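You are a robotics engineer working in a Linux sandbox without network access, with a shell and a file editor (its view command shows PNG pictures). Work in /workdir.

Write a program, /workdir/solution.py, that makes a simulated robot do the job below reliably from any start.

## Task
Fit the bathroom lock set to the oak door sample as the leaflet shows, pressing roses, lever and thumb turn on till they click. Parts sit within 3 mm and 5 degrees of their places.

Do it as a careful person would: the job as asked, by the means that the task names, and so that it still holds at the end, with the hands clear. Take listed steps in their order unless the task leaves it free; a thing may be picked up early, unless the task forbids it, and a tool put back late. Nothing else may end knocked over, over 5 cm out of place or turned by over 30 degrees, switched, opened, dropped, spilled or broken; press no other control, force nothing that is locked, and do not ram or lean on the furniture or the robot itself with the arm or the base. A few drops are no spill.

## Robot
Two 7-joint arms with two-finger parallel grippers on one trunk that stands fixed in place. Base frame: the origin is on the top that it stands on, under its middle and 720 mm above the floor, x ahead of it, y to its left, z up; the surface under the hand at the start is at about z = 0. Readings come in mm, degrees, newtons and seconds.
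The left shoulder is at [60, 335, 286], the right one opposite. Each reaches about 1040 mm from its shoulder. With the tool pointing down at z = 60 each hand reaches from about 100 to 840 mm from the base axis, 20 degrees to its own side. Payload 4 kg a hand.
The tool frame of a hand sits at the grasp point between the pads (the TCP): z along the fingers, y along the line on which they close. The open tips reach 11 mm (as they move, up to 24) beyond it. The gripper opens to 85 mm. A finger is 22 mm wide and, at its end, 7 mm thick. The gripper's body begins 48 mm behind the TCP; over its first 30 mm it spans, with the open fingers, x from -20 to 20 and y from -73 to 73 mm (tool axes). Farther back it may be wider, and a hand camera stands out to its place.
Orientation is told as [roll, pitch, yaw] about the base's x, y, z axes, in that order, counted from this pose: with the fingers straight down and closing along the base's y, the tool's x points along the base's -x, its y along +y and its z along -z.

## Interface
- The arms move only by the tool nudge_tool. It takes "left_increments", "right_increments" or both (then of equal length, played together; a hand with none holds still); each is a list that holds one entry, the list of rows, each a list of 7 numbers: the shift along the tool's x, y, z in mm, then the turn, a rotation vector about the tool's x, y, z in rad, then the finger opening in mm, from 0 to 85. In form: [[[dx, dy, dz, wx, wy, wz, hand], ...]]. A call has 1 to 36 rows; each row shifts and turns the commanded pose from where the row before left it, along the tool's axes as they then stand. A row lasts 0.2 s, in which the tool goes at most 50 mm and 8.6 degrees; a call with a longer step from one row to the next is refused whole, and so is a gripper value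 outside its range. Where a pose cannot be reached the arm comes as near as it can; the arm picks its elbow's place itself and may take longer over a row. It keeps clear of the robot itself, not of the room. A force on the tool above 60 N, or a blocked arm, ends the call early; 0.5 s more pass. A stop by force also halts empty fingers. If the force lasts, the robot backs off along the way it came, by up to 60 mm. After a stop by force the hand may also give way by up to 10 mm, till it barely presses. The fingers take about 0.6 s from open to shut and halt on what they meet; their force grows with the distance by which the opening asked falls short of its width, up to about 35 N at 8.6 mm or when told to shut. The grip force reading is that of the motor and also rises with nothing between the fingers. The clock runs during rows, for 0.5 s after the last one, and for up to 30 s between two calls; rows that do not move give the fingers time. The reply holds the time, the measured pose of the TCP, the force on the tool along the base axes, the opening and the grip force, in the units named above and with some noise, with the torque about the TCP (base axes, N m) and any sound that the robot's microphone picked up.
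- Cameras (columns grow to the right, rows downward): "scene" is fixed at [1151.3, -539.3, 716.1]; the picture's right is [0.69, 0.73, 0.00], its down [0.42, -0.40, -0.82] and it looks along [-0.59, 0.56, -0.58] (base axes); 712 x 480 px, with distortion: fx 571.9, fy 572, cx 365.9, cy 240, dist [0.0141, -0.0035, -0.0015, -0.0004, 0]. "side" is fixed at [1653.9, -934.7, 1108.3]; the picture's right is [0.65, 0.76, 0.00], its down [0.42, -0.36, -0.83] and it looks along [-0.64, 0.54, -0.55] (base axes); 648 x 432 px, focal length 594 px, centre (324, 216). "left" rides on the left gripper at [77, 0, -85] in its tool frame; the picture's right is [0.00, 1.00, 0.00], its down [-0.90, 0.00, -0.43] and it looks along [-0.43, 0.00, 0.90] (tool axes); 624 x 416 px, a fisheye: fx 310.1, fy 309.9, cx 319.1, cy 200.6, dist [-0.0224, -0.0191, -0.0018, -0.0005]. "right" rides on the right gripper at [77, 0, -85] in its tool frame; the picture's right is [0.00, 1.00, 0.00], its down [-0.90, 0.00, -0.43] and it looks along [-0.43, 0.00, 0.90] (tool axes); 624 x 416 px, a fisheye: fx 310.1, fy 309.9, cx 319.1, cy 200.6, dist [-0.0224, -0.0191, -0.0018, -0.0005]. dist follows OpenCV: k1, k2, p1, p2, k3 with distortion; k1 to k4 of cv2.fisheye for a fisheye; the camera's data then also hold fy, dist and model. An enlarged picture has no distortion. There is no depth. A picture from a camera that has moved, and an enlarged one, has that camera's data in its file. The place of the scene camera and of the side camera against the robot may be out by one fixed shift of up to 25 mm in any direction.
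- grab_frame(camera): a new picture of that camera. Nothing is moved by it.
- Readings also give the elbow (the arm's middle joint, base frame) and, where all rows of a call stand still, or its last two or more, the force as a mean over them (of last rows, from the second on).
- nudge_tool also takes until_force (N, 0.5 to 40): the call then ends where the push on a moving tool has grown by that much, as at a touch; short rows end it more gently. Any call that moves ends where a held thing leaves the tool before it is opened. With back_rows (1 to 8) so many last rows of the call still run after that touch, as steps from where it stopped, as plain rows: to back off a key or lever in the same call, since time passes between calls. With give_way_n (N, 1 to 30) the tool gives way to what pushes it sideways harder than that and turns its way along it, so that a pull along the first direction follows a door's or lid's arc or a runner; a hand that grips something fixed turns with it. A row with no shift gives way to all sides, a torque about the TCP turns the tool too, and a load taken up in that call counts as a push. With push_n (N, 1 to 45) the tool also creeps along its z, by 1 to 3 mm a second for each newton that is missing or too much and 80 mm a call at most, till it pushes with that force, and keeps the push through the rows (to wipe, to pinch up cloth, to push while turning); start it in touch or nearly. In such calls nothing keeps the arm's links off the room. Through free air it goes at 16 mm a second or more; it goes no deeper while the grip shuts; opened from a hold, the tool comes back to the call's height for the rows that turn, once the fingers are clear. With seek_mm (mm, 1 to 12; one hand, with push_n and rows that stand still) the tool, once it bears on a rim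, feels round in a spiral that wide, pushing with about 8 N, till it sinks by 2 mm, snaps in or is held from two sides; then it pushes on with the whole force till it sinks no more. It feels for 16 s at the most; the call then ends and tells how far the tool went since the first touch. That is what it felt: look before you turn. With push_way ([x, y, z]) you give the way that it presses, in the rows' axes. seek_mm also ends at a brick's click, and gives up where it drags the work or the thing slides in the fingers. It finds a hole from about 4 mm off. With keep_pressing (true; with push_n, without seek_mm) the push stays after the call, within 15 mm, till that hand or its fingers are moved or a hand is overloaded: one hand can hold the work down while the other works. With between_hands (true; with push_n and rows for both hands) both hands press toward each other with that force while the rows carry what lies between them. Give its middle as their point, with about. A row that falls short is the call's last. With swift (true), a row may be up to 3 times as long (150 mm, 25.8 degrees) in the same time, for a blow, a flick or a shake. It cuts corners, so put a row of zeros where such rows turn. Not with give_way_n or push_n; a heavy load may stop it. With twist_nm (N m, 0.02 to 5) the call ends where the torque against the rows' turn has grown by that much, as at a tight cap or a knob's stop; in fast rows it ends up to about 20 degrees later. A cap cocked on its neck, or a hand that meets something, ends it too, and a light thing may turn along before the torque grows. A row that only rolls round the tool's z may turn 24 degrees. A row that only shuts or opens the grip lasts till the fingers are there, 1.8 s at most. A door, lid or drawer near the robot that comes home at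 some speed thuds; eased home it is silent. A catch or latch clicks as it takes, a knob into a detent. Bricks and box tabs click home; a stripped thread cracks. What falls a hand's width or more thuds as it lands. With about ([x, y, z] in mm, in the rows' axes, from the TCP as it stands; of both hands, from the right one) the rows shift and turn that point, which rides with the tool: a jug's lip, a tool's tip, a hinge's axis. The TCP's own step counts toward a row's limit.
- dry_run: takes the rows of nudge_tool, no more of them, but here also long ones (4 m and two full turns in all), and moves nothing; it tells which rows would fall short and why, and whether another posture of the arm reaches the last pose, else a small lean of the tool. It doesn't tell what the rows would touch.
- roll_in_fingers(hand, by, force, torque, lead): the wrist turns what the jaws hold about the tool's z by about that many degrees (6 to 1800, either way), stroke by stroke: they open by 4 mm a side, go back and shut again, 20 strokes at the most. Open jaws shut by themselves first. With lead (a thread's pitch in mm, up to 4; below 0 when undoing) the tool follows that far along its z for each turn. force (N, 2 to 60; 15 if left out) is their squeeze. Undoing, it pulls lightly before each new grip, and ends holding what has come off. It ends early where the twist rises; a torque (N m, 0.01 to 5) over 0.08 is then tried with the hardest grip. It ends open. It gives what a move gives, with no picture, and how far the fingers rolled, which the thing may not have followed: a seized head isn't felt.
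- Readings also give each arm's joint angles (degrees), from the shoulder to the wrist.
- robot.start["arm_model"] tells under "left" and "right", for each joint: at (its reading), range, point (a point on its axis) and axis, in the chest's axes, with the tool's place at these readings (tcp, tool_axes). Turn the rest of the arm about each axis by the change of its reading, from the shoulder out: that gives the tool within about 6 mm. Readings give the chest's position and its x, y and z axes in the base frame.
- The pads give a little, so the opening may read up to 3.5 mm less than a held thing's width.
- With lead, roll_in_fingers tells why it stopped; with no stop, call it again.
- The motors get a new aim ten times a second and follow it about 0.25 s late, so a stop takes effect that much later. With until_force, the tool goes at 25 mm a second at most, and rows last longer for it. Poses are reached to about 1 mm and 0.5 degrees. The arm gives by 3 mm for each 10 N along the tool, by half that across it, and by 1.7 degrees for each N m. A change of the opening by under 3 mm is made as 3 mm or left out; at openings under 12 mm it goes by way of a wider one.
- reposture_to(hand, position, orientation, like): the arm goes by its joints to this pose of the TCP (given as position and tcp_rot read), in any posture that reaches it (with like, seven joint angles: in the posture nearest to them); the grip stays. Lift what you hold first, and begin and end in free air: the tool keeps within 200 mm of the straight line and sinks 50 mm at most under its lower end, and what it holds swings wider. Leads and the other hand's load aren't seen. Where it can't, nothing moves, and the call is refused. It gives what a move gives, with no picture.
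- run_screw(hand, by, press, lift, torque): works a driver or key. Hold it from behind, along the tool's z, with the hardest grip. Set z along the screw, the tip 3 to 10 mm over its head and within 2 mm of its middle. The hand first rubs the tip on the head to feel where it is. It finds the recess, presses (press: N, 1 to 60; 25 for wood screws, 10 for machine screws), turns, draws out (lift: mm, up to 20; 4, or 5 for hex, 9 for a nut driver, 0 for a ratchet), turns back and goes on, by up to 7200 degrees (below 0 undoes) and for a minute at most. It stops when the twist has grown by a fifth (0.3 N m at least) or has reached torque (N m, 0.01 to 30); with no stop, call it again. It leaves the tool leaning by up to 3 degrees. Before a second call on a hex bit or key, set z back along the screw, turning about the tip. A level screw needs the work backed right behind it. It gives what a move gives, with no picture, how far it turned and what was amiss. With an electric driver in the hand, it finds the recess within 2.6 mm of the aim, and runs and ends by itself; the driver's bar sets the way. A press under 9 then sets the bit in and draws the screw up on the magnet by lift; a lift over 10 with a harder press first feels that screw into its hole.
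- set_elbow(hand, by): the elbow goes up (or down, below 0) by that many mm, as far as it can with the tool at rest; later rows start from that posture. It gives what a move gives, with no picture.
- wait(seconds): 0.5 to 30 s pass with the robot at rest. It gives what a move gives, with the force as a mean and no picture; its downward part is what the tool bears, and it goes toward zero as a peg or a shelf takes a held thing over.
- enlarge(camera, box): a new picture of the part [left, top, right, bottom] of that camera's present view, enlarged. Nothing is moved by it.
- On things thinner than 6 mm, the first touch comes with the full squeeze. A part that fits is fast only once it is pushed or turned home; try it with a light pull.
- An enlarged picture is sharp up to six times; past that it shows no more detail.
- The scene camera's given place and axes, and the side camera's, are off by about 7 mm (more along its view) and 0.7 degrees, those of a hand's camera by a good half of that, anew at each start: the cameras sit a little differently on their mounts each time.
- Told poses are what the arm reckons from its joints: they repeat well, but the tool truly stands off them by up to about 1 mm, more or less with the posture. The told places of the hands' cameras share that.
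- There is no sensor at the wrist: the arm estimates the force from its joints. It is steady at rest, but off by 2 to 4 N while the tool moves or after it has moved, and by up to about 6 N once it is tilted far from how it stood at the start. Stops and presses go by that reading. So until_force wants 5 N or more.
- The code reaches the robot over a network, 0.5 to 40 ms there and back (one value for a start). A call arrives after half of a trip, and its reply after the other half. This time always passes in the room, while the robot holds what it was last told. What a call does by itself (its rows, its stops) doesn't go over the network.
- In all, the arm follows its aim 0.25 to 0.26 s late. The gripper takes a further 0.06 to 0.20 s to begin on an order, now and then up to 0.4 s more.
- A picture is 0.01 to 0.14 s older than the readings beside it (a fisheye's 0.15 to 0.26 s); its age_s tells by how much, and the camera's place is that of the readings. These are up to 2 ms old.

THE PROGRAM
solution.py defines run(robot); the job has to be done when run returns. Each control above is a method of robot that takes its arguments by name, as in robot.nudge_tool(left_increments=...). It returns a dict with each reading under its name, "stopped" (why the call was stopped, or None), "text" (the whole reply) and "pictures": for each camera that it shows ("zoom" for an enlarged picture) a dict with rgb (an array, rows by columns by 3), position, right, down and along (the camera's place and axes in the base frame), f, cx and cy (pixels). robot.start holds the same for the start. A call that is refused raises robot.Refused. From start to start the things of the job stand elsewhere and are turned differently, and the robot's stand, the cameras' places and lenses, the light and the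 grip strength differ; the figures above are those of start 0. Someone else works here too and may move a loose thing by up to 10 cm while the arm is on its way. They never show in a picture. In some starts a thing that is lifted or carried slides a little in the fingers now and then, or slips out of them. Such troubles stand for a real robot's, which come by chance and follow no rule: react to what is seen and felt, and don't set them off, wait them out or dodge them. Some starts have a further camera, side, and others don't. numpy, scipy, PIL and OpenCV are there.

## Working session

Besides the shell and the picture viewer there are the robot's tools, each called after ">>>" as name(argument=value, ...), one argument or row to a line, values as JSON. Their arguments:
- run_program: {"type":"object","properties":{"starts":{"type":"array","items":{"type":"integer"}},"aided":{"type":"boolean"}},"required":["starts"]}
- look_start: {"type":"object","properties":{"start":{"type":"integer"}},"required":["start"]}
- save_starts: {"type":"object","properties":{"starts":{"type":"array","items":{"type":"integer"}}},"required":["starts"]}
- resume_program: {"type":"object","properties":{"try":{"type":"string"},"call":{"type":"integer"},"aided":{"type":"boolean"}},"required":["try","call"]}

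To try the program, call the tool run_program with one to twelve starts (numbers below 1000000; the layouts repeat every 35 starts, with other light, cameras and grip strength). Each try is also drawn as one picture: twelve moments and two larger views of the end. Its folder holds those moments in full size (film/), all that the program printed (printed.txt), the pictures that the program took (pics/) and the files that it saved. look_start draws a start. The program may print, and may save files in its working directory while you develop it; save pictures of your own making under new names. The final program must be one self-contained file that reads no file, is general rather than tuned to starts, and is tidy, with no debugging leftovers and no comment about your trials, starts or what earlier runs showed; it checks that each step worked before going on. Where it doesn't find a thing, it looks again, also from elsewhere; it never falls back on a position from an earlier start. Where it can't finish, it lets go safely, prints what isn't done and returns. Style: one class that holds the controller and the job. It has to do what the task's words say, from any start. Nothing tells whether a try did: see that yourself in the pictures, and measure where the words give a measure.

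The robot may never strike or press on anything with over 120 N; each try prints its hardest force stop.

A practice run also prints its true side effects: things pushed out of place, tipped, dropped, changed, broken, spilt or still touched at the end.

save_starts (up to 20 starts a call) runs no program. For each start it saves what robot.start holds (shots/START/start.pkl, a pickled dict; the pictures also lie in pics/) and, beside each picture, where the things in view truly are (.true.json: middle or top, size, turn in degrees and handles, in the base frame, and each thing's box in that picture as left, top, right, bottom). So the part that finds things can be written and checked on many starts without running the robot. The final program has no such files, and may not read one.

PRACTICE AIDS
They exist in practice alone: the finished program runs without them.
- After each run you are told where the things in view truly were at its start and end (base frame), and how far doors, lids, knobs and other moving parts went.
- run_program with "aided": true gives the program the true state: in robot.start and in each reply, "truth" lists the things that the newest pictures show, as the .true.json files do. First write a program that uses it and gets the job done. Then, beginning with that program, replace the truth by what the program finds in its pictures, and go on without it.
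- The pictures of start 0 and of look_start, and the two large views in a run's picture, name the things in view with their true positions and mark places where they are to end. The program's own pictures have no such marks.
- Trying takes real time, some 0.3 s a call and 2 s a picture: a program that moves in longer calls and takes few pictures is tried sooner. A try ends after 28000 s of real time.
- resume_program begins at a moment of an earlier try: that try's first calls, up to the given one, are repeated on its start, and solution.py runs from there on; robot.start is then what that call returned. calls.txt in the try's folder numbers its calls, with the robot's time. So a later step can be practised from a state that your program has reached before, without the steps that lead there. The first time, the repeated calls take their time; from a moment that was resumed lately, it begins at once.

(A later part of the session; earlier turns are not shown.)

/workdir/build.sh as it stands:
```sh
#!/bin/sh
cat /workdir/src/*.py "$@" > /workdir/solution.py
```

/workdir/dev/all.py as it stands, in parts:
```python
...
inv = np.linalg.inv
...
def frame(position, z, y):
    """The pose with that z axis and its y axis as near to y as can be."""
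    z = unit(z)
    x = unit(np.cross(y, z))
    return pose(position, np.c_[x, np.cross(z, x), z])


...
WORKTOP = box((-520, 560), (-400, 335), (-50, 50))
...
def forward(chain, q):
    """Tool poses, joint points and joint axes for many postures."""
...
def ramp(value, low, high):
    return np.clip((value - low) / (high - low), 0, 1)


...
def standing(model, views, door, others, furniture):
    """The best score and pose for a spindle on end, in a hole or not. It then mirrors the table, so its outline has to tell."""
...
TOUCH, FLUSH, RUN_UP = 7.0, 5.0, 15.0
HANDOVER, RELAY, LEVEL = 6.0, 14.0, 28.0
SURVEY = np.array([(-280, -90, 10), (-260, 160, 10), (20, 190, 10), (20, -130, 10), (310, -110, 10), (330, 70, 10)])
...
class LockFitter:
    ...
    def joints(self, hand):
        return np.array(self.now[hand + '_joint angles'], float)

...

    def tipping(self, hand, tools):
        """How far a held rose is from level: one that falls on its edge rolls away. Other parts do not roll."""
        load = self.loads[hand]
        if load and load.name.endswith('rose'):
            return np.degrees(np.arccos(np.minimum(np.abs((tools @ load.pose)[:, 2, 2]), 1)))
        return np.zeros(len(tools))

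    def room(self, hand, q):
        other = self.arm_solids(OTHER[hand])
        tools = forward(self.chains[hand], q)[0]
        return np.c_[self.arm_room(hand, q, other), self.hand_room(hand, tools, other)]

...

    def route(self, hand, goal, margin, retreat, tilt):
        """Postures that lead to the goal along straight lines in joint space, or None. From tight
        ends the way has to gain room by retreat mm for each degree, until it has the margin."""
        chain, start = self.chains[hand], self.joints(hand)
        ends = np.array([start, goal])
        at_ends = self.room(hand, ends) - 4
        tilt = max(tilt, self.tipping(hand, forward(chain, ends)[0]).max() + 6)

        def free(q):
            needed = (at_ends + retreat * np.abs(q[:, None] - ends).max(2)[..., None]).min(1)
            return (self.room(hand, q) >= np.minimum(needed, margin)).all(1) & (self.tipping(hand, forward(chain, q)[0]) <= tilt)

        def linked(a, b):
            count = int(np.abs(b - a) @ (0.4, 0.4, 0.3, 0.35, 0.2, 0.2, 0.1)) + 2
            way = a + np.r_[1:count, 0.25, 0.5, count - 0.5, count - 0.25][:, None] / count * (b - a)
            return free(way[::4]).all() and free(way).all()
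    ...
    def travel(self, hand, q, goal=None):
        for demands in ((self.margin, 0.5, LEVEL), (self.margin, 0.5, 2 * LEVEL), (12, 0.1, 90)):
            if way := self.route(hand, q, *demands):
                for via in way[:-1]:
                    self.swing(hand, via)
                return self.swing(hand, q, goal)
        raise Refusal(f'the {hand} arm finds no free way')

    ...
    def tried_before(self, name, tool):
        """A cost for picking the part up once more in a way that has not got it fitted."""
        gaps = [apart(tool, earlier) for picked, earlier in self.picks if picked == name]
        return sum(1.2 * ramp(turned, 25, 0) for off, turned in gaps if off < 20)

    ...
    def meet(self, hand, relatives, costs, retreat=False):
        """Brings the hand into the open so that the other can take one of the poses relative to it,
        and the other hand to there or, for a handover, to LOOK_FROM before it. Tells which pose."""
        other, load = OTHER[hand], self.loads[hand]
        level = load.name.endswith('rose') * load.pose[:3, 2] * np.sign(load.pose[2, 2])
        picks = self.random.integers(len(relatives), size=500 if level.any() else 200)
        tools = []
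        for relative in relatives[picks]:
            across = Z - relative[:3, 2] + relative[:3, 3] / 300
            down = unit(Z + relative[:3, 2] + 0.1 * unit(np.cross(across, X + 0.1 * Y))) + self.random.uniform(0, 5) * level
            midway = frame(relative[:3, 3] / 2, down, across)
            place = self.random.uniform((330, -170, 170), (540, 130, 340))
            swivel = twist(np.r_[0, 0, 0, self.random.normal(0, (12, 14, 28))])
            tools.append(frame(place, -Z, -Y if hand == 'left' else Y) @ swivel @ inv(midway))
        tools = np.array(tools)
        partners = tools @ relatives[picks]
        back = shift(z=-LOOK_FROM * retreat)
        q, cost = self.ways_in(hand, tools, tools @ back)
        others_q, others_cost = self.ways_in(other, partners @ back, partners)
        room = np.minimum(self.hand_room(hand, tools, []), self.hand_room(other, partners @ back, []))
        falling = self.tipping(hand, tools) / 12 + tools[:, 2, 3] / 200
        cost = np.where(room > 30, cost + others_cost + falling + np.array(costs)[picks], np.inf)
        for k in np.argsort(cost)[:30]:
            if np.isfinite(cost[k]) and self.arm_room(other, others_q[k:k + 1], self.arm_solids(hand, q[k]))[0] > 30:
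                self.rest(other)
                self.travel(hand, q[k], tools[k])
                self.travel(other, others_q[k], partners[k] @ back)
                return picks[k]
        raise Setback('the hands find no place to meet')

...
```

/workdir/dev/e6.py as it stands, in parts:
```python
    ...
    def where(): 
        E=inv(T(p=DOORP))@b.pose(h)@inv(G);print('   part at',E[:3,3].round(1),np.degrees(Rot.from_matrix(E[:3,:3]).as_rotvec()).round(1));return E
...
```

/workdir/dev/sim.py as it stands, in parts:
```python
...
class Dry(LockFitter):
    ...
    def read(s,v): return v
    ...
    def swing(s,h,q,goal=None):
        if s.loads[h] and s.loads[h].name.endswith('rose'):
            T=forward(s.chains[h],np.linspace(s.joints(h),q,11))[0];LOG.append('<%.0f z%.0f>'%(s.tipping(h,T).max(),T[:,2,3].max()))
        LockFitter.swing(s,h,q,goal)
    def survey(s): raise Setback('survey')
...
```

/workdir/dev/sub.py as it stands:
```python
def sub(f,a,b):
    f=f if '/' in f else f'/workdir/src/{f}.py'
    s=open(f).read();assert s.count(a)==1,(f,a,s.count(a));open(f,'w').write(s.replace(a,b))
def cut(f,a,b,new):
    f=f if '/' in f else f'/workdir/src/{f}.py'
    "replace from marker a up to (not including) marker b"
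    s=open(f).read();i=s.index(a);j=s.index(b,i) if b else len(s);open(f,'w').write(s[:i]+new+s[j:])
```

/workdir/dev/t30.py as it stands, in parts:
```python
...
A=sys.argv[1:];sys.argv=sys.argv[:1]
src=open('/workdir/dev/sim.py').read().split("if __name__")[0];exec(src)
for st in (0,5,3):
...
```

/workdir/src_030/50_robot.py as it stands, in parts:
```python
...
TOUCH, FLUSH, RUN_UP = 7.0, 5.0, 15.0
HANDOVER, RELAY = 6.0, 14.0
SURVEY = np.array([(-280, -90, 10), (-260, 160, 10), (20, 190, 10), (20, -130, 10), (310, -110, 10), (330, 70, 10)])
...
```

```bash
cd /workdir; export OMP_NUM_THREADS=1 OPENBLAS_NUM_THREADS=1; cat > /tmp/e.py <<'EOF'
exec(open('/workdir/dev/sub.py').read())
sub('50_robot', "HANDOVER, RELAY, LEVEL = 6.0, 14.0, 28.0", "HANDOVER, RELAY = 6.0, 14.0")
cut('50_robot', "    def tipping(self", "    def room(self", '''    def peril(self, hand, tools):
        """A cost for carrying the load high or near the table's edge, and a rose on its edge, on which it would roll away."""
        load = self.loads[hand]
        if not load:
            return np.zeros(len(tools))
        poses = inv(self.door) @ tools @ load.pose
        inside = (WORKTOP.half - np.abs(poses[:, :3, 3] - WORKTOP.frame[:3, 3]))[:, :2].min(1)
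        tilt = np.degrees(np.arccos(np.minimum(np.abs(poses[:, 2, 2]), 1))) * load.name.endswith('rose')
        return poses[:, 2, 3] / 200 + 3 * ramp(inside, 280, 80) + tilt / 12

''')
sub('50_robot', "margin, retreat, tilt):", "margin, retreat, daring):")
sub('50_robot', """until it has the margin.\"\"\"""", """until it has the margin.
        The load's peril may exceed that at the ends by daring.\"\"\"""")
sub('50_robot', "        tilt = max(tilt, self.tipping(hand, forward(chain, ends)[0]).max() + 6)\n", "        peril = self.peril(hand, forward(chain, ends)[0]).max() + daring\n")
sub('50_robot', "(self.tipping(hand, forward(chain, q)[0]) <= tilt)", "(self.peril(hand, forward(chain, q)[0]) < peril)")
sub('50_robot', "((self.margin, 0.5, LEVEL), (self.margin, 0.5, 2 * LEVEL), (12, 0.1, 90))", "((self.margin, 0.5, 0.8), (self.margin, 0.5, 3), (12, 0.1, np.inf))")
sub('70_handle', """        falling = self.tipping(hand, tools) / 12 + tools[:, 2, 3] / 200
        cost = np.where(room > 30, cost + others_cost + falling + np.array(costs)[picks], np.inf)
""", """        cost = np.where(room > 30, cost + others_cost + self.peril(hand, tools) + np.array(costs)[picks], np.inf)
""")
sub('70_handle', "size=500 if level.any() else 200)", "size=500 if level.any() else 300)")
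sub('70_handle', "uniform((330, -170, 170), (540, 130, 340))", "uniform((270, -150, 170), (540, 130, 340))")
sub('/workdir/dev/sim.py', """        if s.loads[h] and s.loads[h].name.endswith('rose'):
            T=forward(s.chains[h],np.linspace(s.joints(h),q,11))[0];LOG.append('<%.0f z%.0f>'%(s.tipping(h,T).max(),T[:,2,3].max()))
""","""        if s.loads[h]:
            T=forward(s.chains[h],np.linspace(s.joints(h),q,11))[0];LOG.append('<%.1f>'%s.peril(h,T).max())
""")
EOF
python3 /tmp/e.py; cat dev/mklay.py; (python3 dev/sim.py 0 1 2 3 4 5 6 7 8 > /tmp/s1 2>&1 &); timeout 570 python3 dev/sim.py 9 11 12 14 19 22 24 26 30 > /tmp/s2 2>&1; sleep 8; cat /tmp/s1 /tmp/s2 | grep -v 'is fitted' | sed 's/ push\[[0-9,s]*\]//g; s/\/0.0//g; s/ [0-9]s / /g' | cut -c1-520; grep -c 'is fitted' /tmp/s1 /tmp/s2
```

```text
exec(open('/workdir/dev/dv.py').read())
for d in sorted(glob.glob('/workdir/runs/0[2-9]*_start*')):
    st=int(d.split('start')[1])%35;fs=sorted(glob.glob(d+'/state*.pkl'),key=lambda f:int(f.split('state')[1][:-4]))
    if not fs or os.path.exists(f'/workdir/dev/lay{st}.pkl') and len(pickle.load(open(f'/workdir/dev/lay{st}.pkl','rb'))[2])==8: continue
    S=pickle.load(open(fs[0],'rb'));T=[np.array(t['centre']) for t in truth(st) if t['name'] in KIND]
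    if len(S['parts'])==8 and not S['fitted'] and all(min(norm(moved(m,shape_of(n).middle)-t) for t in T)<12 for n,m in S['parts'].items()):
        pickle.dump((S['door'],S['leaflet'],S['parts']),open(f'/workdir/dev/lay{st}.pkl','wb'));print(st,end=' ')
0 T=577 cpu=26 | latch: l c1.1 lean3 <0.6> w0.9 | bolt: l c0.5 lean4 <0.9> w0.9 | thick s: r c0.5 lean1 <1.8> w0.8 | thin sp: r c0.5 lean0 <1.8> w0.8 | first r: r c1.2 lean10 <2.5> <2.5> w0.6 | second : l c1.3 lean17 <3.3> <2.1> w0.9 | lever: l c1.2 lean8 <1.4> <1.9> <1.5> hand_over[24,1s] <0.8> w0.8 | thumb t: r c0.7 lean2 <1.5> hand_over[18,1s] <1.5> w0.9
1 T=571 cpu=25 | latch: l c1.3 lean4 <0.6> w0.8 | bolt: l c0.6 lean5 <1.3> w0.9 | thick s: r c0.5 lean0 <1.8> w0.8 | thin sp: l c0.4 lean0 <1.8> w0.8 | first r: r c0.2 lean1 <4.0> <4.0> w0.9 | second : l c2.0 lean1 <1.7> <1.7> w0.9 | lever: r c2.6 lean19 <1.8> <0.8> hand_over[19,1s] <0.8> w0.9 | thumb t: r c0.5 lean3 <2.1> <1.6> hand_over[24,1s] <1.4> w0.9
2 T=555 cpu=22 | latch: l c0.6 lean4 <2.2> w0.8 | bolt: l c0.8 lean12 <0.8> <0.8> w0.9 | thick s: r c0.5 lean0 <1.8> w0.8 | thin sp: l c0.5 lean0 <1.8> w0.8 | first r: r c0.2 lean0 <3.3> <3.3> w0.7 | second : l c1.1 lean10 <2.0> <2.0> w0.9 | lever: l c6.8 lean40 <2.2> <2.2> hand_over[20,1s] <1.0> w0.8 | thumb t: l c0.9 lean1 <0.9> hand_over[18,1s] <0.9> <0.9> <0.8> w0.8
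3 T=571 cpu=26 | latch: l c1.7 lean6 <1.2> w0.9 | bolt: r c2.4 lean9 <0.8> <0.7> w0.8 | thick s: r c0.5 lean0 <1.8> w0.8 | thin sp: r c0.5 lean1 <1.8> w0.8 | first r: r c0.2 lean0 <2.8> <2.8> w0.7 | second : l c1.3 lean10 <2.1> <1.3> w0.9 | lever: l c4.0 lean9 <3.0> hand_over[17,1s] <1.2> w0.8 | thumb t: l c0.6 lean2 <0.9> hand_over[20,1s] <0.9> <0.9> <0.8> w0.8
4 T=561 cpu=22 | latch: l c1.1 lean4 <0.6> w0.8 | bolt: l c0.4 lean4 <0.8> w0.9 | thick s: r c0.5 lean0 <1.8> w0.8 | thin sp: l c0.4 lean0 <1.8> w0.8 | first r: r c0.2 lean3 <4.0> <4.0> w0.6 | second : l c0.3 lean0 <2.2> <2.2> w0.8 | lever: l c5.7 lean24 <1.6> <1.8> hand_over[21,1s] <1.3> w0.8 | thumb t: l c1.0 lean6 <1.4> hand_over[17,1s] <1.4> w0.8
5 T=604 cpu=26 | lever: r c5.9 lean40 <1.5> <2.1> <3.5> put_down[15,1s] clear_away[49,6s] | latch: r c0.7 lean4 <2.5> <1.8> w0.9 | bolt: l c1.0 lean9 <1.7> <0.8> w0.8 | thick s: l c0.6 lean0 <1.8> w0.8 | thin sp: l c1.5 lean12 <1.8> w0.8 | first r: r c0.5 lean2 <2.7> <2.7> w0.9 | second : r c2.0 lean22 <2.7> <2.7> w0.9 | lever: r c1.9 lean25 <3.5> w0.9 | thumb t: l c4.9 lean27 <1.9> hand_over[21,1s] <1.6> w0.9
6 T=569 cpu=23 | latch: l c0.4 lean6 <0.6> w0.9 | bolt: r c6.1 lean8 <0.7> <0.7> w0.8 | thick s: r c0.5 lean0 <1.8> w0.7 | thin sp: r c0.5 lean0 <1.8> w0.8 | first r: r c0.2 lean3 <5.0> <5.0> w0.9 | second : l c1.5 lean4 <2.4> <1.8> w0.9 | lever: l c3.3 lean3 <0.9> hand_over[19,1s] <0.9> w0.7 | thumb t: l c2.4 lean7 <0.5> <0.7> hand_over[24,1s] <0.8> w0.8
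7 T=582 cpu=26 | latch: l c0.9 lean8 <0.8> <0.8> w0.8 | bolt: r c7.1 lean10 <2.2> <0.6> w0.8 | thick s: r c0.5 lean0 <1.8> w0.8 | thin sp: l c0.4 lean0 <1.8> w0.8 | first r: r c0.1 lean3 <3.6> <3.6> w0.3 | second : r c0.2 lean2 <4.2> <4.2> w0.6 | lever: l c4.5 lean30 <1.8> <1.0> hand_over[25,1s] <0.8> w0.8 | thumb t: r c2.2 lean7 <2.0> <2.1> <1.5> hand_over[24,1s] <1.5> w0.9
8 T=590 cpu=26 | latch: l c0.4 lean4 <0.6> w0.8 | bolt: l c4.0 lean16 <3.5> <3.5> w0.9 | thick s: r c0.5 lean0 <1.8> w0.8 | thin sp: l c0.5 lean0 <1.8> w0.8 | first r: r c0.2 lean0 <3.8> <3.8> w0.8 | second : r c0.2 lean0 <3.4> <3.4> w0.3 | lever: l c6.2 lean22 <1.7> put_down[8,0s] | lever: l c1.9 lean6 <1.4> hand_over[23,1s] <0.9> <0.8> w0.8 | thumb t: l c0.3 lean2 <0.8> hand_over[19,1s] <0.8> <0.8> w0.8
9 T=563 cpu=25 | latch: l c2.0 lean8 <2.3> w0.8 | bolt: r c0.7 lean5 <0.6> w0.8 | thick s: r c0.5 lean0 <1.8> w0.8 | thin sp: l c0.4 lean0 <1.8> w0.9 | first r: r c0.2 lean2 <3.3> <3.3> w0.9 | second : r c0.2 lean2 <2.9> <2.9> w0.5 | lever: l c1.6 lean10 <1.9> hand_over[19,1s] <0.8> w0.8 | thumb t: l c1.4 lean12 <1.1> hand_over[19,1s] <1.1> w0.8
11 T=605 cpu=24 | latch: l c1.3 lean4 <0.6> w0.8 | bolt: r c3.0 lean5 <2.0> put_down[8,0s] | bolt: l c0.5 lean4 <2.0> w0.9 | thick s: r c0.5 lean0 <1.8> w0.8 | thin sp: l c0.5 lean0 <1.8> w0.8 | first r: r c0.2 lean0 <3.5> <3.5> w0.7 | second : r c1.3 lean18 <3.6> <3.6> w0.3 | lever: l c4.6 lean22 <1.1> <1.1> hand_over[20,1s] <0.9> w0.8 | thumb t: r c6.5 lean38 <1.9> hand_over[23,1s] <1.1> w0.8
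12 T=571 cpu=24 | latch: l c0.5 lean4 <1.7> w0.8 | bolt: r c0.6 lean4 <0.6> w0.8 | thick s: r c0.5 lean0 <1.8> w0.8 | thin sp: l c0.4 lean0 <1.8> w0.9 | first r: r c2.0 lean19 <2.9> <2.9> w0.7 | second : r c0.3 lean0 <3.6> <3.6> w0.3 | lever: l c0.8 lean4 <0.8> hand_over[19,1s] <0.8> w0.8 | thumb t: l c2.5 lean1 <1.0> hand_over[22,1s] <1.0> w0.8
14 T=601 cpu=24 | latch: r c0.4 lean4 <1.3> w0.8 | bolt: r c1.6 lean4 <3.5> <0.9> w0.8 | thick s: r c0.5 lean0 <1.8> w0.8 | thin sp: l c0.5 lean0 <1.8> w0.9 | first r: r c0.2 lean0 <3.5> <3.5> w0.6 | second : l c1.0 lean10 <2.1> <1.4> w0.9 | lever: l c1.4 lean10 <1.1> <1.1> <1.0> hand_over[19,1s] <0.8> w0.8 | thumb t: r c1.3 lean7 <0.6> <1.6> hand_over[23,1s] <0.9> w0.9
19 T=552 cpu=24 | latch: l c2.0 lean9 <1.4> <0.7> w0.8 | bolt: r c0.3 lean4 <0.6> w0.8 | thick s: r c0.5 lean0 <1.8> w0.8 | thin sp: l c0.4 lean0 <1.8> w0.9 | first r: r c0.2 lean0 <3.4> <3.4> w0.3 | second : r c0.2 lean0 <3.7> <3.7> w0.3 | lever: l c0.7 lean4 <1.0> hand_over[24,1s] <1.4> <1.5> <1.4> w0.8 | thumb t: l c3.4 lean26 <1.5> hand_over[19,1s] <1.2> w0.8
22 T=576 cpu=25 | latch: r c1.5 lean18 <2.8> put_down[6,0s] | latch: l c3.9 lean6 <2.7> <1.2> w0.9 | bolt: l c1.0 lean4 <0.6> w0.9 | thick s: r c0.9 lean0 <1.8> w0.7 | thin sp: r c0.6 lean1 <1.8> w0.7 | first r: l c0.4 lean0 <1.9> <1.9> w0.7 | second : l c0.2 lean0 <2.8> <2.3> w0.9 | lever: r c0.3 lean3 <2.3> <0.8> hand_over[18,1s] <0.8> w0.9 | thumb t: r c2.5 lean6 <1.1> hand_over[27,1s] <1.2> <1.4> w0.9
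24 T=633 cpu=26 | latch: l c0.5 lean1 <0.6> w0.8 | bolt: r c1.9 lean4 <2.0> <0.5> w0.8 | thick s: r c0.5 lean0 <1.8> w0.8 | thin sp: l c0.5 lean0 <1.8> w0.9 | first r: l c1.2 lean10 <2.1> <1.6> <1.6> w0.9 | second : r c0.4 lean0 <3.4> <3.4> w0.9 | lever: r c5.6 lean38 <2.6> put_down[10,0s] | lever: l c1.0 lean6 <2.6> <1.0> hand_over[19,1s] <0.8> w0.8 | thumb t: r c7.1 lean19 <1.5> put_down[9,0s] | thumb t: l c2.4 lean0 <1.2> hand_over[17,1s] <1.0> w0.8
26 T=632 cpu=27 | latch: r c4.1 lean14 <3.0> <0.8> w0.8 | bolt: l c7.1 lean16 <2.0> put_down[7,0s] | bolt: r c0.5 lean4 <0.6> w0.8 | thick s: r c0.5 lean1 <1.8> w0.8 | thin sp: l c0.4 lean1 <1.8> w0.9 | first r: r c0.2 lean0 <2.9> <2.9> w0.4 | second : l c0.5 lean0 <2.2> <1.6> w0.9 | lever: r c1.2 lean6 <0.9> <1.3> hand_over[26,1s] <1.6> <1.6> <1.2> w0.8 | thumb t: r c2.5 lean11 <0.8> <1.0> hand_over[20,1s] <1.0> w0.9
30 T=566 cpu=27 | latch: r c1.2 lean1 <2.5> put_down[8,0s] | latch: l c0.5 lean4 <2.5> w0.8 | bolt: l c0.4 lean4 <0.6> w0.9 | thick s: r c0.5 lean0 <1.8> w0.8 | thin sp: l c0.4 lean0 <1.8> w0.8 | first r: r c0.2 lean0 <3.3> <3.3> w0.9 | second : r c0.2 lean0 <3.9> <3.9> w0.8 | lever: l c3.1 lean20 <0.9> <1.1> hand_over[21,1s] <1.1> w0.8 | thumb t: l c1.1 lean4 <0.9> hand_over[19,1s] <0.8> <0.8> <0.8> w0.8
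/tmp/s1:9
/tmp/s2:9
```

```bash
cd /workdir; ./build.sh dev/debug.py
```

```text
(no output)
```

>>> run_program(
  starts=[33,34,1,3,5,9,12,14,31,26],
  aided=true,
)

```text
start 33: the program ran to its end; ended at 886 s after 451 calls; force stops 0; side effects: none; picture: runs/032_start33/film.png
truly, at the start (base frame, mm): tubular latch middle [114.0, -53.0, 11.0], turned -138.0 degrees; thick spindle middle [155.0, 115.0, 46.0], turned 0.0 degrees; tubular bolt middle [427.0, -72.0, 10.0], turned 149.0 degrees; thin spindle middle [155.0, 50.0, 42.0], turned 0.0 degrees; door rose middle [585.0, -114.0, 9.0], turned -37.0 degrees; door rose middle [522.0, 9.0, 9.0], turned -78.0 degrees; lever handle middle [852.0, 85.0, 24.0], turned 169.0 degrees; thumb turn middle [691.0, 142.0, 24.0], turned 8.0 degrees
truly, at the end (base frame, mm): tubular latch middle [435.0, 81.0, 44.0], turned 0.0 degrees; thick spindle middle [435.0, 107.0, 52.0], turned 0.0 degrees; tubular bolt middle [520.0, 86.0, 44.0], turned 0.0 degrees; thin spindle middle [520.0, 108.0, 48.0], turned 90.0 degrees; door rose middle [435.0, 107.0, 66.0], turned 0.0 degrees; door rose middle [520.0, 107.0, 66.0], turned -179.0 degrees; lever handle middle [435.0, 159.0, 95.0], turned 0.0 degrees; thumb turn middle [520.0, 107.0, 87.0], turned -177.0 degrees; step ladder middle [480.0, 650.0, 175.0], turned 90.0 degrees
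The lock set is fitted.

start 34: the program ran to its end; ended at 1046 s after 530 calls; force stops 0; side effects: none; picture: runs/032_start34/film.png
truly, at the start (base frame, mm): tubular latch middle [208.0, 196.0, 11.0], turned 132.0 degrees; thick spindle middle [155.0, 115.0, 46.0], turned 0.0 degrees; tubular bolt middle [283.0, -105.0, 10.0], turned 150.0 degrees; thin spindle middle [155.0, 50.0, 42.0], turned 0.0 degrees; door rose middle [547.0, -10.0, 9.0], turned -139.0 degrees; door rose middle [454.0, -12.0, 9.0], turned 32.0 degrees; lever handle middle [936.0, 158.0, 13.0], turned 26.0 degrees; thumb turn middle [725.0, 1.0, 19.0], turned -87.0 degrees; step ladder middle [480.0, 650.0, 175.0], turned 90.0 degrees
truly, at the end (base frame, mm): tubular latch middle [435.0, 81.0, 44.0], turned 0.0 degrees; thick spindle middle [435.0, 107.0, 52.0], turned 0.0 degrees; tubular bolt middle [520.0, 86.0, 44.0], turned 0.0 degrees; thin spindle middle [520.0, 107.0, 48.0], turned 90.0 degrees; door rose middle [435.0, 107.0, 66.0], turned 180.0 degrees; door rose middle [520.0, 107.0, 66.0], turned -1.0 degrees; lever handle middle [435.0, 159.0, 95.0], turned 0.0 degrees; thumb turn middle [520.0, 107.0, 87.0], turned -180.0 degrees; step ladder middle [480.0, 650.0, 175.0], turned 90.0 degrees
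latch: it is no longer where it was
lever: the fingers cannot get at it
The lock set is fitted.

start 1: the program ran to its end; ended at 933 s after 485 calls; force stops 0; side effects: none; picture: runs/032_start1/film.png
truly, at the start (base frame, mm): tubular latch middle [417.0, -88.0, 11.0], turned 147.0 degrees; thick spindle middle [155.0, 115.0, 46.0], turned 0.0 degrees; tubular bolt middle [225.0, -121.0, 10.0], turned -108.0 degrees; thin spindle middle [155.0, 50.0, 42.0], turned 0.0 degrees; door rose middle [540.0, -60.0, 9.0], turned 18.0 degrees; door rose middle [675.0, 120.0, 14.0], turned 0.0 degrees; lever handle middle [803.0, -2.0, 23.0], turned -89.0 degrees; thumb turn middle [683.0, -42.0, 10.0], turned -45.0 degrees; lock set leaflet middle [793.0, 280.0, 133.0], turned -4.0 degrees
truly, at the end (base frame, mm): tubular latch middle [435.0, 81.0, 44.0], turned 0.0 degrees; thick spindle middle [435.0, 107.0, 52.0], turned 0.0 degrees; tubular bolt middle [520.0, 86.0, 44.0], turned 0.0 degrees; thin spindle middle [520.0, 107.0, 48.0], turned 90.0 degrees; door rose middle [435.0, 107.0, 66.0], turned 0.0 degrees; door rose middle [520.0, 107.0, 66.0], turned -179.0 degrees; lever handle middle [435.0, 159.0, 95.0], turned 0.0 degrees; thumb turn middle [520.0, 107.0, 87.0], turned 179.0 degrees; step ladder middle [480.0, 650.0, 175.0], turned 90.0 degrees
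lever: it is no longer where it was
The lock set is fitted.

start 3: the program ran to its end; ended at 859 s after 450 calls; force stops 0; side effects: none; picture: runs/032_start3/film.png
truly, at the start (base frame, mm): tubular latch middle [118.0, -37.0, 11.0], turned 87.0 degrees; thick spindle middle [105.0, 115.0, 46.0], turned 0.0 degrees; tubular bolt middle [235.0, 152.0, 13.0], turned 0.0 degrees; thin spindle middle [105.0, 50.0, 42.0], turned 0.0 degrees; door rose middle [442.0, 211.0, 9.0], turned 151.0 degrees; door rose middle [463.0, -100.0, 9.0], turned 89.0 degrees; lever handle middle [826.0, 125.0, 18.0], turned -76.0 degrees; thumb turn middle [639.0, 105.0, 24.0], turned 116.0 degrees; step ladder middle [430.0, 650.0, 175.0], turned 90.0 degrees; lock set leaflet middle [780.0, 307.0, 133.0], turned 0.0 degrees
truly, at the end (base frame, mm): tubular latch middle [385.0, 81.0, 44.0], turned 0.0 degrees; thick spindle middle [385.0, 107.0, 52.0], turned -90.0 degrees; tubular bolt middle [470.0, 85.0, 44.0], turned 0.0 degrees; thin spindle middle [470.0, 107.0, 48.0], turned -90.0 degrees; door rose middle [470.0, 107.0, 66.0], turned -180.0 degrees; door rose middle [385.0, 107.0, 66.0], turned 180.0 degrees; lever handle middle [385.0, 159.0, 95.0], turned 0.0 degrees; thumb turn middle [470.0, 107.0, 87.0], turned -180.0 degrees; step ladder middle [430.0, 650.0, 175.0], turned 90.0 degrees
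The lock set is fitted.

start 5: the program ran to its end; ended at 1286 s after 621 calls; force stops 0; side effects: none; picture: runs/032_start5/film.png
truly, at the start (base frame, mm): tubular latch middle [404.0, 269.0, 11.0], turned 110.0 degrees; thick spindle middle [315.0, 445.0, 46.0], turned -90.0 degrees; tubular bolt middle [372.0, 391.0, 13.0], turned -107.0 degrees; thin spindle middle [250.0, 445.0, 42.0], turned -90.0 degrees; door rose middle [267.0, -272.0, 9.0], turned 56.0 degrees; door rose middle [102.0, 72.0, 9.0], turned 45.0 degrees; lever handle middle [233.0, 155.0, 12.0], turned 5.0 degrees; thumb turn middle [405.0, 2.0, 10.0], turned 35.0 degrees; lock set leaflet middle [503.0, -256.0, 133.0], turned -88.0 degrees
truly, at the end (base frame, mm): tubular latch middle [281.0, 165.0, 44.0], turned -90.0 degrees; thick spindle middle [307.0, 165.0, 52.0], turned -90.0 degrees; tubular bolt middle [286.0, 80.0, 44.0], turned -90.0 degrees; thin spindle middle [307.0, 80.0, 48.0], turned 180.0 degrees; door rose middle [307.0, 80.0, 66.0], turned -90.0 degrees; door rose middle [307.0, 165.0, 66.0], turned -90.0 degrees; lever handle middle [359.0, 163.0, 95.0], turned -93.0 degrees; thumb turn middle [307.0, 80.0, 87.0], turned 90.0 degrees; lock set leaflet middle [503.0, -256.0, 133.0], turned -88.0 degrees
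latch: the lever is in the way
thick spindle: the thick spindle has slipped out of the fingers
thick spindle: it is no longer where it was
second rose: it has shifted in the fingers
second rose: it has shifted in the fingers
The lock set is fitted.

start 9: the program ran to its end; ended at 1287 s after 632 calls; force stops 0; side effects: none; picture: runs/032_start9/film.png
truly, at the start (base frame, mm): tubular latch middle [108.0, -54.0, 11.0], turned 31.0 degrees; thick spindle middle [155.0, 115.0, 46.0], turned 0.0 degrees; tubular bolt middle [505.0, -23.0, 10.0], turned -171.0 degrees; thin spindle middle [155.0, 50.0, 42.0], turned 0.0 degrees; door rose middle [602.0, -148.0, 9.0], turned 157.0 degrees; door rose middle [587.0, -51.0, 9.0], turned -122.0 degrees; lever handle middle [798.0, 120.0, 17.0], turned 88.0 degrees; thumb turn middle [678.0, 101.0, 24.0], turned 139.0 degrees
truly, at the end (base frame, mm): tubular latch middle [435.0, 81.0, 44.0], turned 180.0 degrees; thick spindle middle [435.0, 107.0, 52.0], turned -90.0 degrees; tubular bolt middle [520.0, 86.0, 44.0], turned 0.0 degrees; thin spindle middle [520.0, 108.0, 48.0], turned 90.0 degrees; door rose middle [435.0, 107.0, 66.0], turned -180.0 degrees; door rose middle [520.0, 107.0, 66.0], turned -180.0 degrees; lever handle middle [435.0, 159.0, 95.0], turned 0.0 degrees; thumb turn middle [520.0, 107.0, 87.0], turned -180.0 degrees; step ladder middle [480.0, 650.0, 175.0], turned 90.0 degrees
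latch: the latch has slipped out of the fingers
latch: the latch has slipped out of the fingers
first rose: the first rose has slipped out of the fingers
first rose: the first rose has slipped out of the fingers
first rose: the first rose has slipped out of the fingers
The lock set is fitted.

start 12: the program ran to its end; ended at 1170 s after 592 calls; force stops 0; side effects: none; picture: runs/032_start12/film.png
truly, at the start (base frame, mm): tubular latch middle [326.0, -121.0, 11.0], turned 23.0 degrees; thick spindle middle [155.0, 115.0, 46.0], turned 0.0 degrees; tubular bolt middle [487.0, -43.0, 10.0], turned -155.0 degrees; thin spindle middle [155.0, 50.0, 42.0], turned 0.0 degrees; door rose middle [789.0, -28.0, 9.0], turned 120.0 degrees; door rose middle [579.0, -22.0, 9.0], turned 108.0 degrees; lever handle middle [688.0, 116.0, 24.0], turned -160.0 degrees; thumb turn middle [417.0, -5.0, 10.0], turned 30.0 degrees; step ladder middle [480.0, 650.0, 175.0], turned 90.0 degrees; lock set leaflet middle [828.0, 301.0, 133.0], turned 0.0 degrees
truly, at the end (base frame, mm): tubular latch middle [435.0, 81.0, 44.0], turned 0.0 degrees; thick spindle middle [435.0, 107.0, 52.0], turned -90.0 degrees; tubular bolt middle [520.0, 85.0, 44.0], turned 1.0 degrees; thin spindle middle [520.0, 107.0, 48.0], turned 91.0 degrees; door rose middle [435.0, 107.0, 66.0], turned 0.0 degrees; door rose middle [520.0, 107.0, 66.0], turned 180.0 degrees; lever handle middle [435.0, 159.0, 95.0], turned 0.0 degrees; thumb turn middle [520.0, 107.0, 87.0], turned 0.0 degrees; step ladder middle [480.0, 650.0, 175.0], turned 90.0 degrees
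first rose: its lugs do not show
first rose: its lugs do not show
first rose: its lugs do not show
lever: the lever does not go home
thumb turn: the thumb turn has slipped out of the fingers
The lock set is fitted.

start 14: the program ran to its end; ended at 974 s after 496 calls; force stops 0; side effects: none; picture: runs/032_start14/film.png
truly, at the start (base frame, mm): tubular latch middle [385.0, -119.0, 11.0], turned -85.0 degrees; thick spindle middle [155.0, 115.0, 46.0], turned 0.0 degrees; tubular bolt middle [65.0, 139.0, 10.0], turned -28.0 degrees; thin spindle middle [155.0, 50.0, 42.0], turned 0.0 degrees; door rose middle [507.0, -26.0, 9.0], turned 46.0 degrees; door rose middle [474.0, 207.0, 9.0], turned 12.0 degrees; lever handle middle [754.0, 130.0, 24.0], turned 100.0 degrees; thumb turn middle [727.0, -36.0, 10.0], turned -132.0 degrees; step ladder middle [480.0, 650.0, 175.0], turned 90.0 degrees; lock set leaflet middle [748.0, 305.0, 133.0], turned -1.0 degrees
truly, at the end (base frame, mm): tubular latch middle [435.0, 81.0, 44.0], turned 0.0 degrees; thick spindle middle [435.0, 107.0, 52.0], turned 0.0 degrees; tubular bolt middle [520.0, 85.0, 44.0], turned 0.0 degrees; thin spindle middle [520.0, 107.0, 48.0], turned -90.0 degrees; door rose middle [435.0, 107.0, 66.0], turned 0.0 degrees; door rose middle [520.0, 107.0, 66.0], turned 1.0 degrees; lever handle middle [435.0, 159.0, 95.0], turned 0.0 degrees; thumb turn middle [520.0, 107.0, 87.0], turned -180.0 degrees; step ladder middle [480.0, 650.0, 175.0], turned 90.0 degrees
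thick spindle: the thick spindle has slipped out of the fingers
thin spindle: the thin spindle has slipped out of the fingers
The lock set is fitted.

start 31: the program ran to its end; ended at 1139 s after 569 calls; force stops 0; side effects: none; picture: runs/032_start31/film.png
truly, at the start (base frame, mm): tubular latch middle [508.0, -89.0, 11.0], turned -133.0 degrees; thick spindle middle [155.0, 115.0, 46.0], turned 0.0 degrees; tubular bolt middle [286.0, 125.0, 18.0], turned 126.0 degrees; thin spindle middle [155.0, 50.0, 42.0], turned 0.0 degrees; door rose middle [657.0, -127.0, 9.0], turned 58.0 degrees; door rose middle [810.0, -23.0, 11.0], turned 86.0 degrees; lever handle middle [846.0, 102.0, 24.0], turned 58.0 degrees; thumb turn middle [733.0, 77.0, 24.0], turned -122.0 degrees
truly, at the end (base frame, mm): tubular latch middle [435.0, 81.0, 44.0], turned 0.0 degrees; thick spindle middle [435.0, 107.0, 52.0], turned -90.0 degrees; tubular bolt middle [520.0, 86.0, 44.0], turned 0.0 degrees; thin spindle middle [520.0, 107.0, 48.0], turned 90.0 degrees; door rose middle [520.0, 107.0, 66.0], turned 0.0 degrees; door rose middle [435.0, 107.0, 66.0], turned -180.0 degrees; lever handle middle [435.0, 159.0, 95.0], turned 0.0 degrees; thumb turn middle [520.0, 107.0, 87.0], turned -180.0 degrees; step ladder middle [480.0, 650.0, 175.0], turned 90.0 degrees
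latch: the latch has slipped out of the fingers
first rose: its lugs do not show
first rose: its lugs do not show
first rose: its lugs do not show
second rose: it has shifted in the fingers
The lock set is fitted.

start 26: the program ran to its end; ended at 975 s after 504 calls; force stops 0; side effects: none; picture: runs/032_start26/film.png
truly, at the start (base frame, mm): tubular latch middle [105.0, 213.0, 11.0], turned -111.0 degrees; thick spindle middle [155.0, 115.0, 46.0], turned 0.0 degrees; tubular bolt middle [451.0, 213.0, 10.0], turned -71.0 degrees; thin spindle middle [155.0, 50.0, 42.0], turned 0.0 degrees; door rose middle [430.0, -60.0, 9.0], turned 26.0 degrees; door rose middle [575.0, 214.0, 9.0], turned 63.0 degrees; lever handle middle [590.0, -7.0, 24.0], turned -97.0 degrees; thumb turn middle [754.0, -29.0, 10.0], turned -87.0 degrees; step ladder middle [480.0, 650.0, 175.0], turned 90.0 degrees
truly, at the end (base frame, mm): tubular latch middle [435.0, 81.0, 44.0], turned 0.0 degrees; thick spindle middle [435.0, 107.0, 52.0], turned -90.0 degrees; tubular bolt middle [520.0, 85.0, 44.0], turned 0.0 degrees; thin spindle middle [520.0, 107.0, 48.0], turned 90.0 degrees; door rose middle [520.0, 107.0, 66.0], turned 0.0 degrees; door rose middle [435.0, 107.0, 66.0], turned -1.0 degrees; lever handle middle [435.0, 159.0, 95.0], turned 0.0 degrees; thumb turn middle [520.0, 107.0, 87.0], turned -1.0 degrees; step ladder middle [480.0, 650.0, 175.0], turned 90.0 degrees
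The lock set is fitted.
```

```bash
cd /workdir; wc -l src/*.py; ls runs | tail -15
```

```text
   246 src/10_geom.py
   174 src/20_models.py
   110 src/25_kin.py
   141 src/30_vision.py
    81 src/35_find.py
   284 src/40_parts.py
   130 src/45_grasps.py
   279 src/50_robot.py
   102 src/60_look.py
   134 src/65_parts.py
   285 src/70_handle.py
   286 src/80_job.py
  2252 total
031_start28
031_start29
031_start30
031_start31
031_start32
032_start1
032_start12
032_start14
032_start26
032_start3
032_start31
032_start33
032_start34
032_start5
032_start9
```

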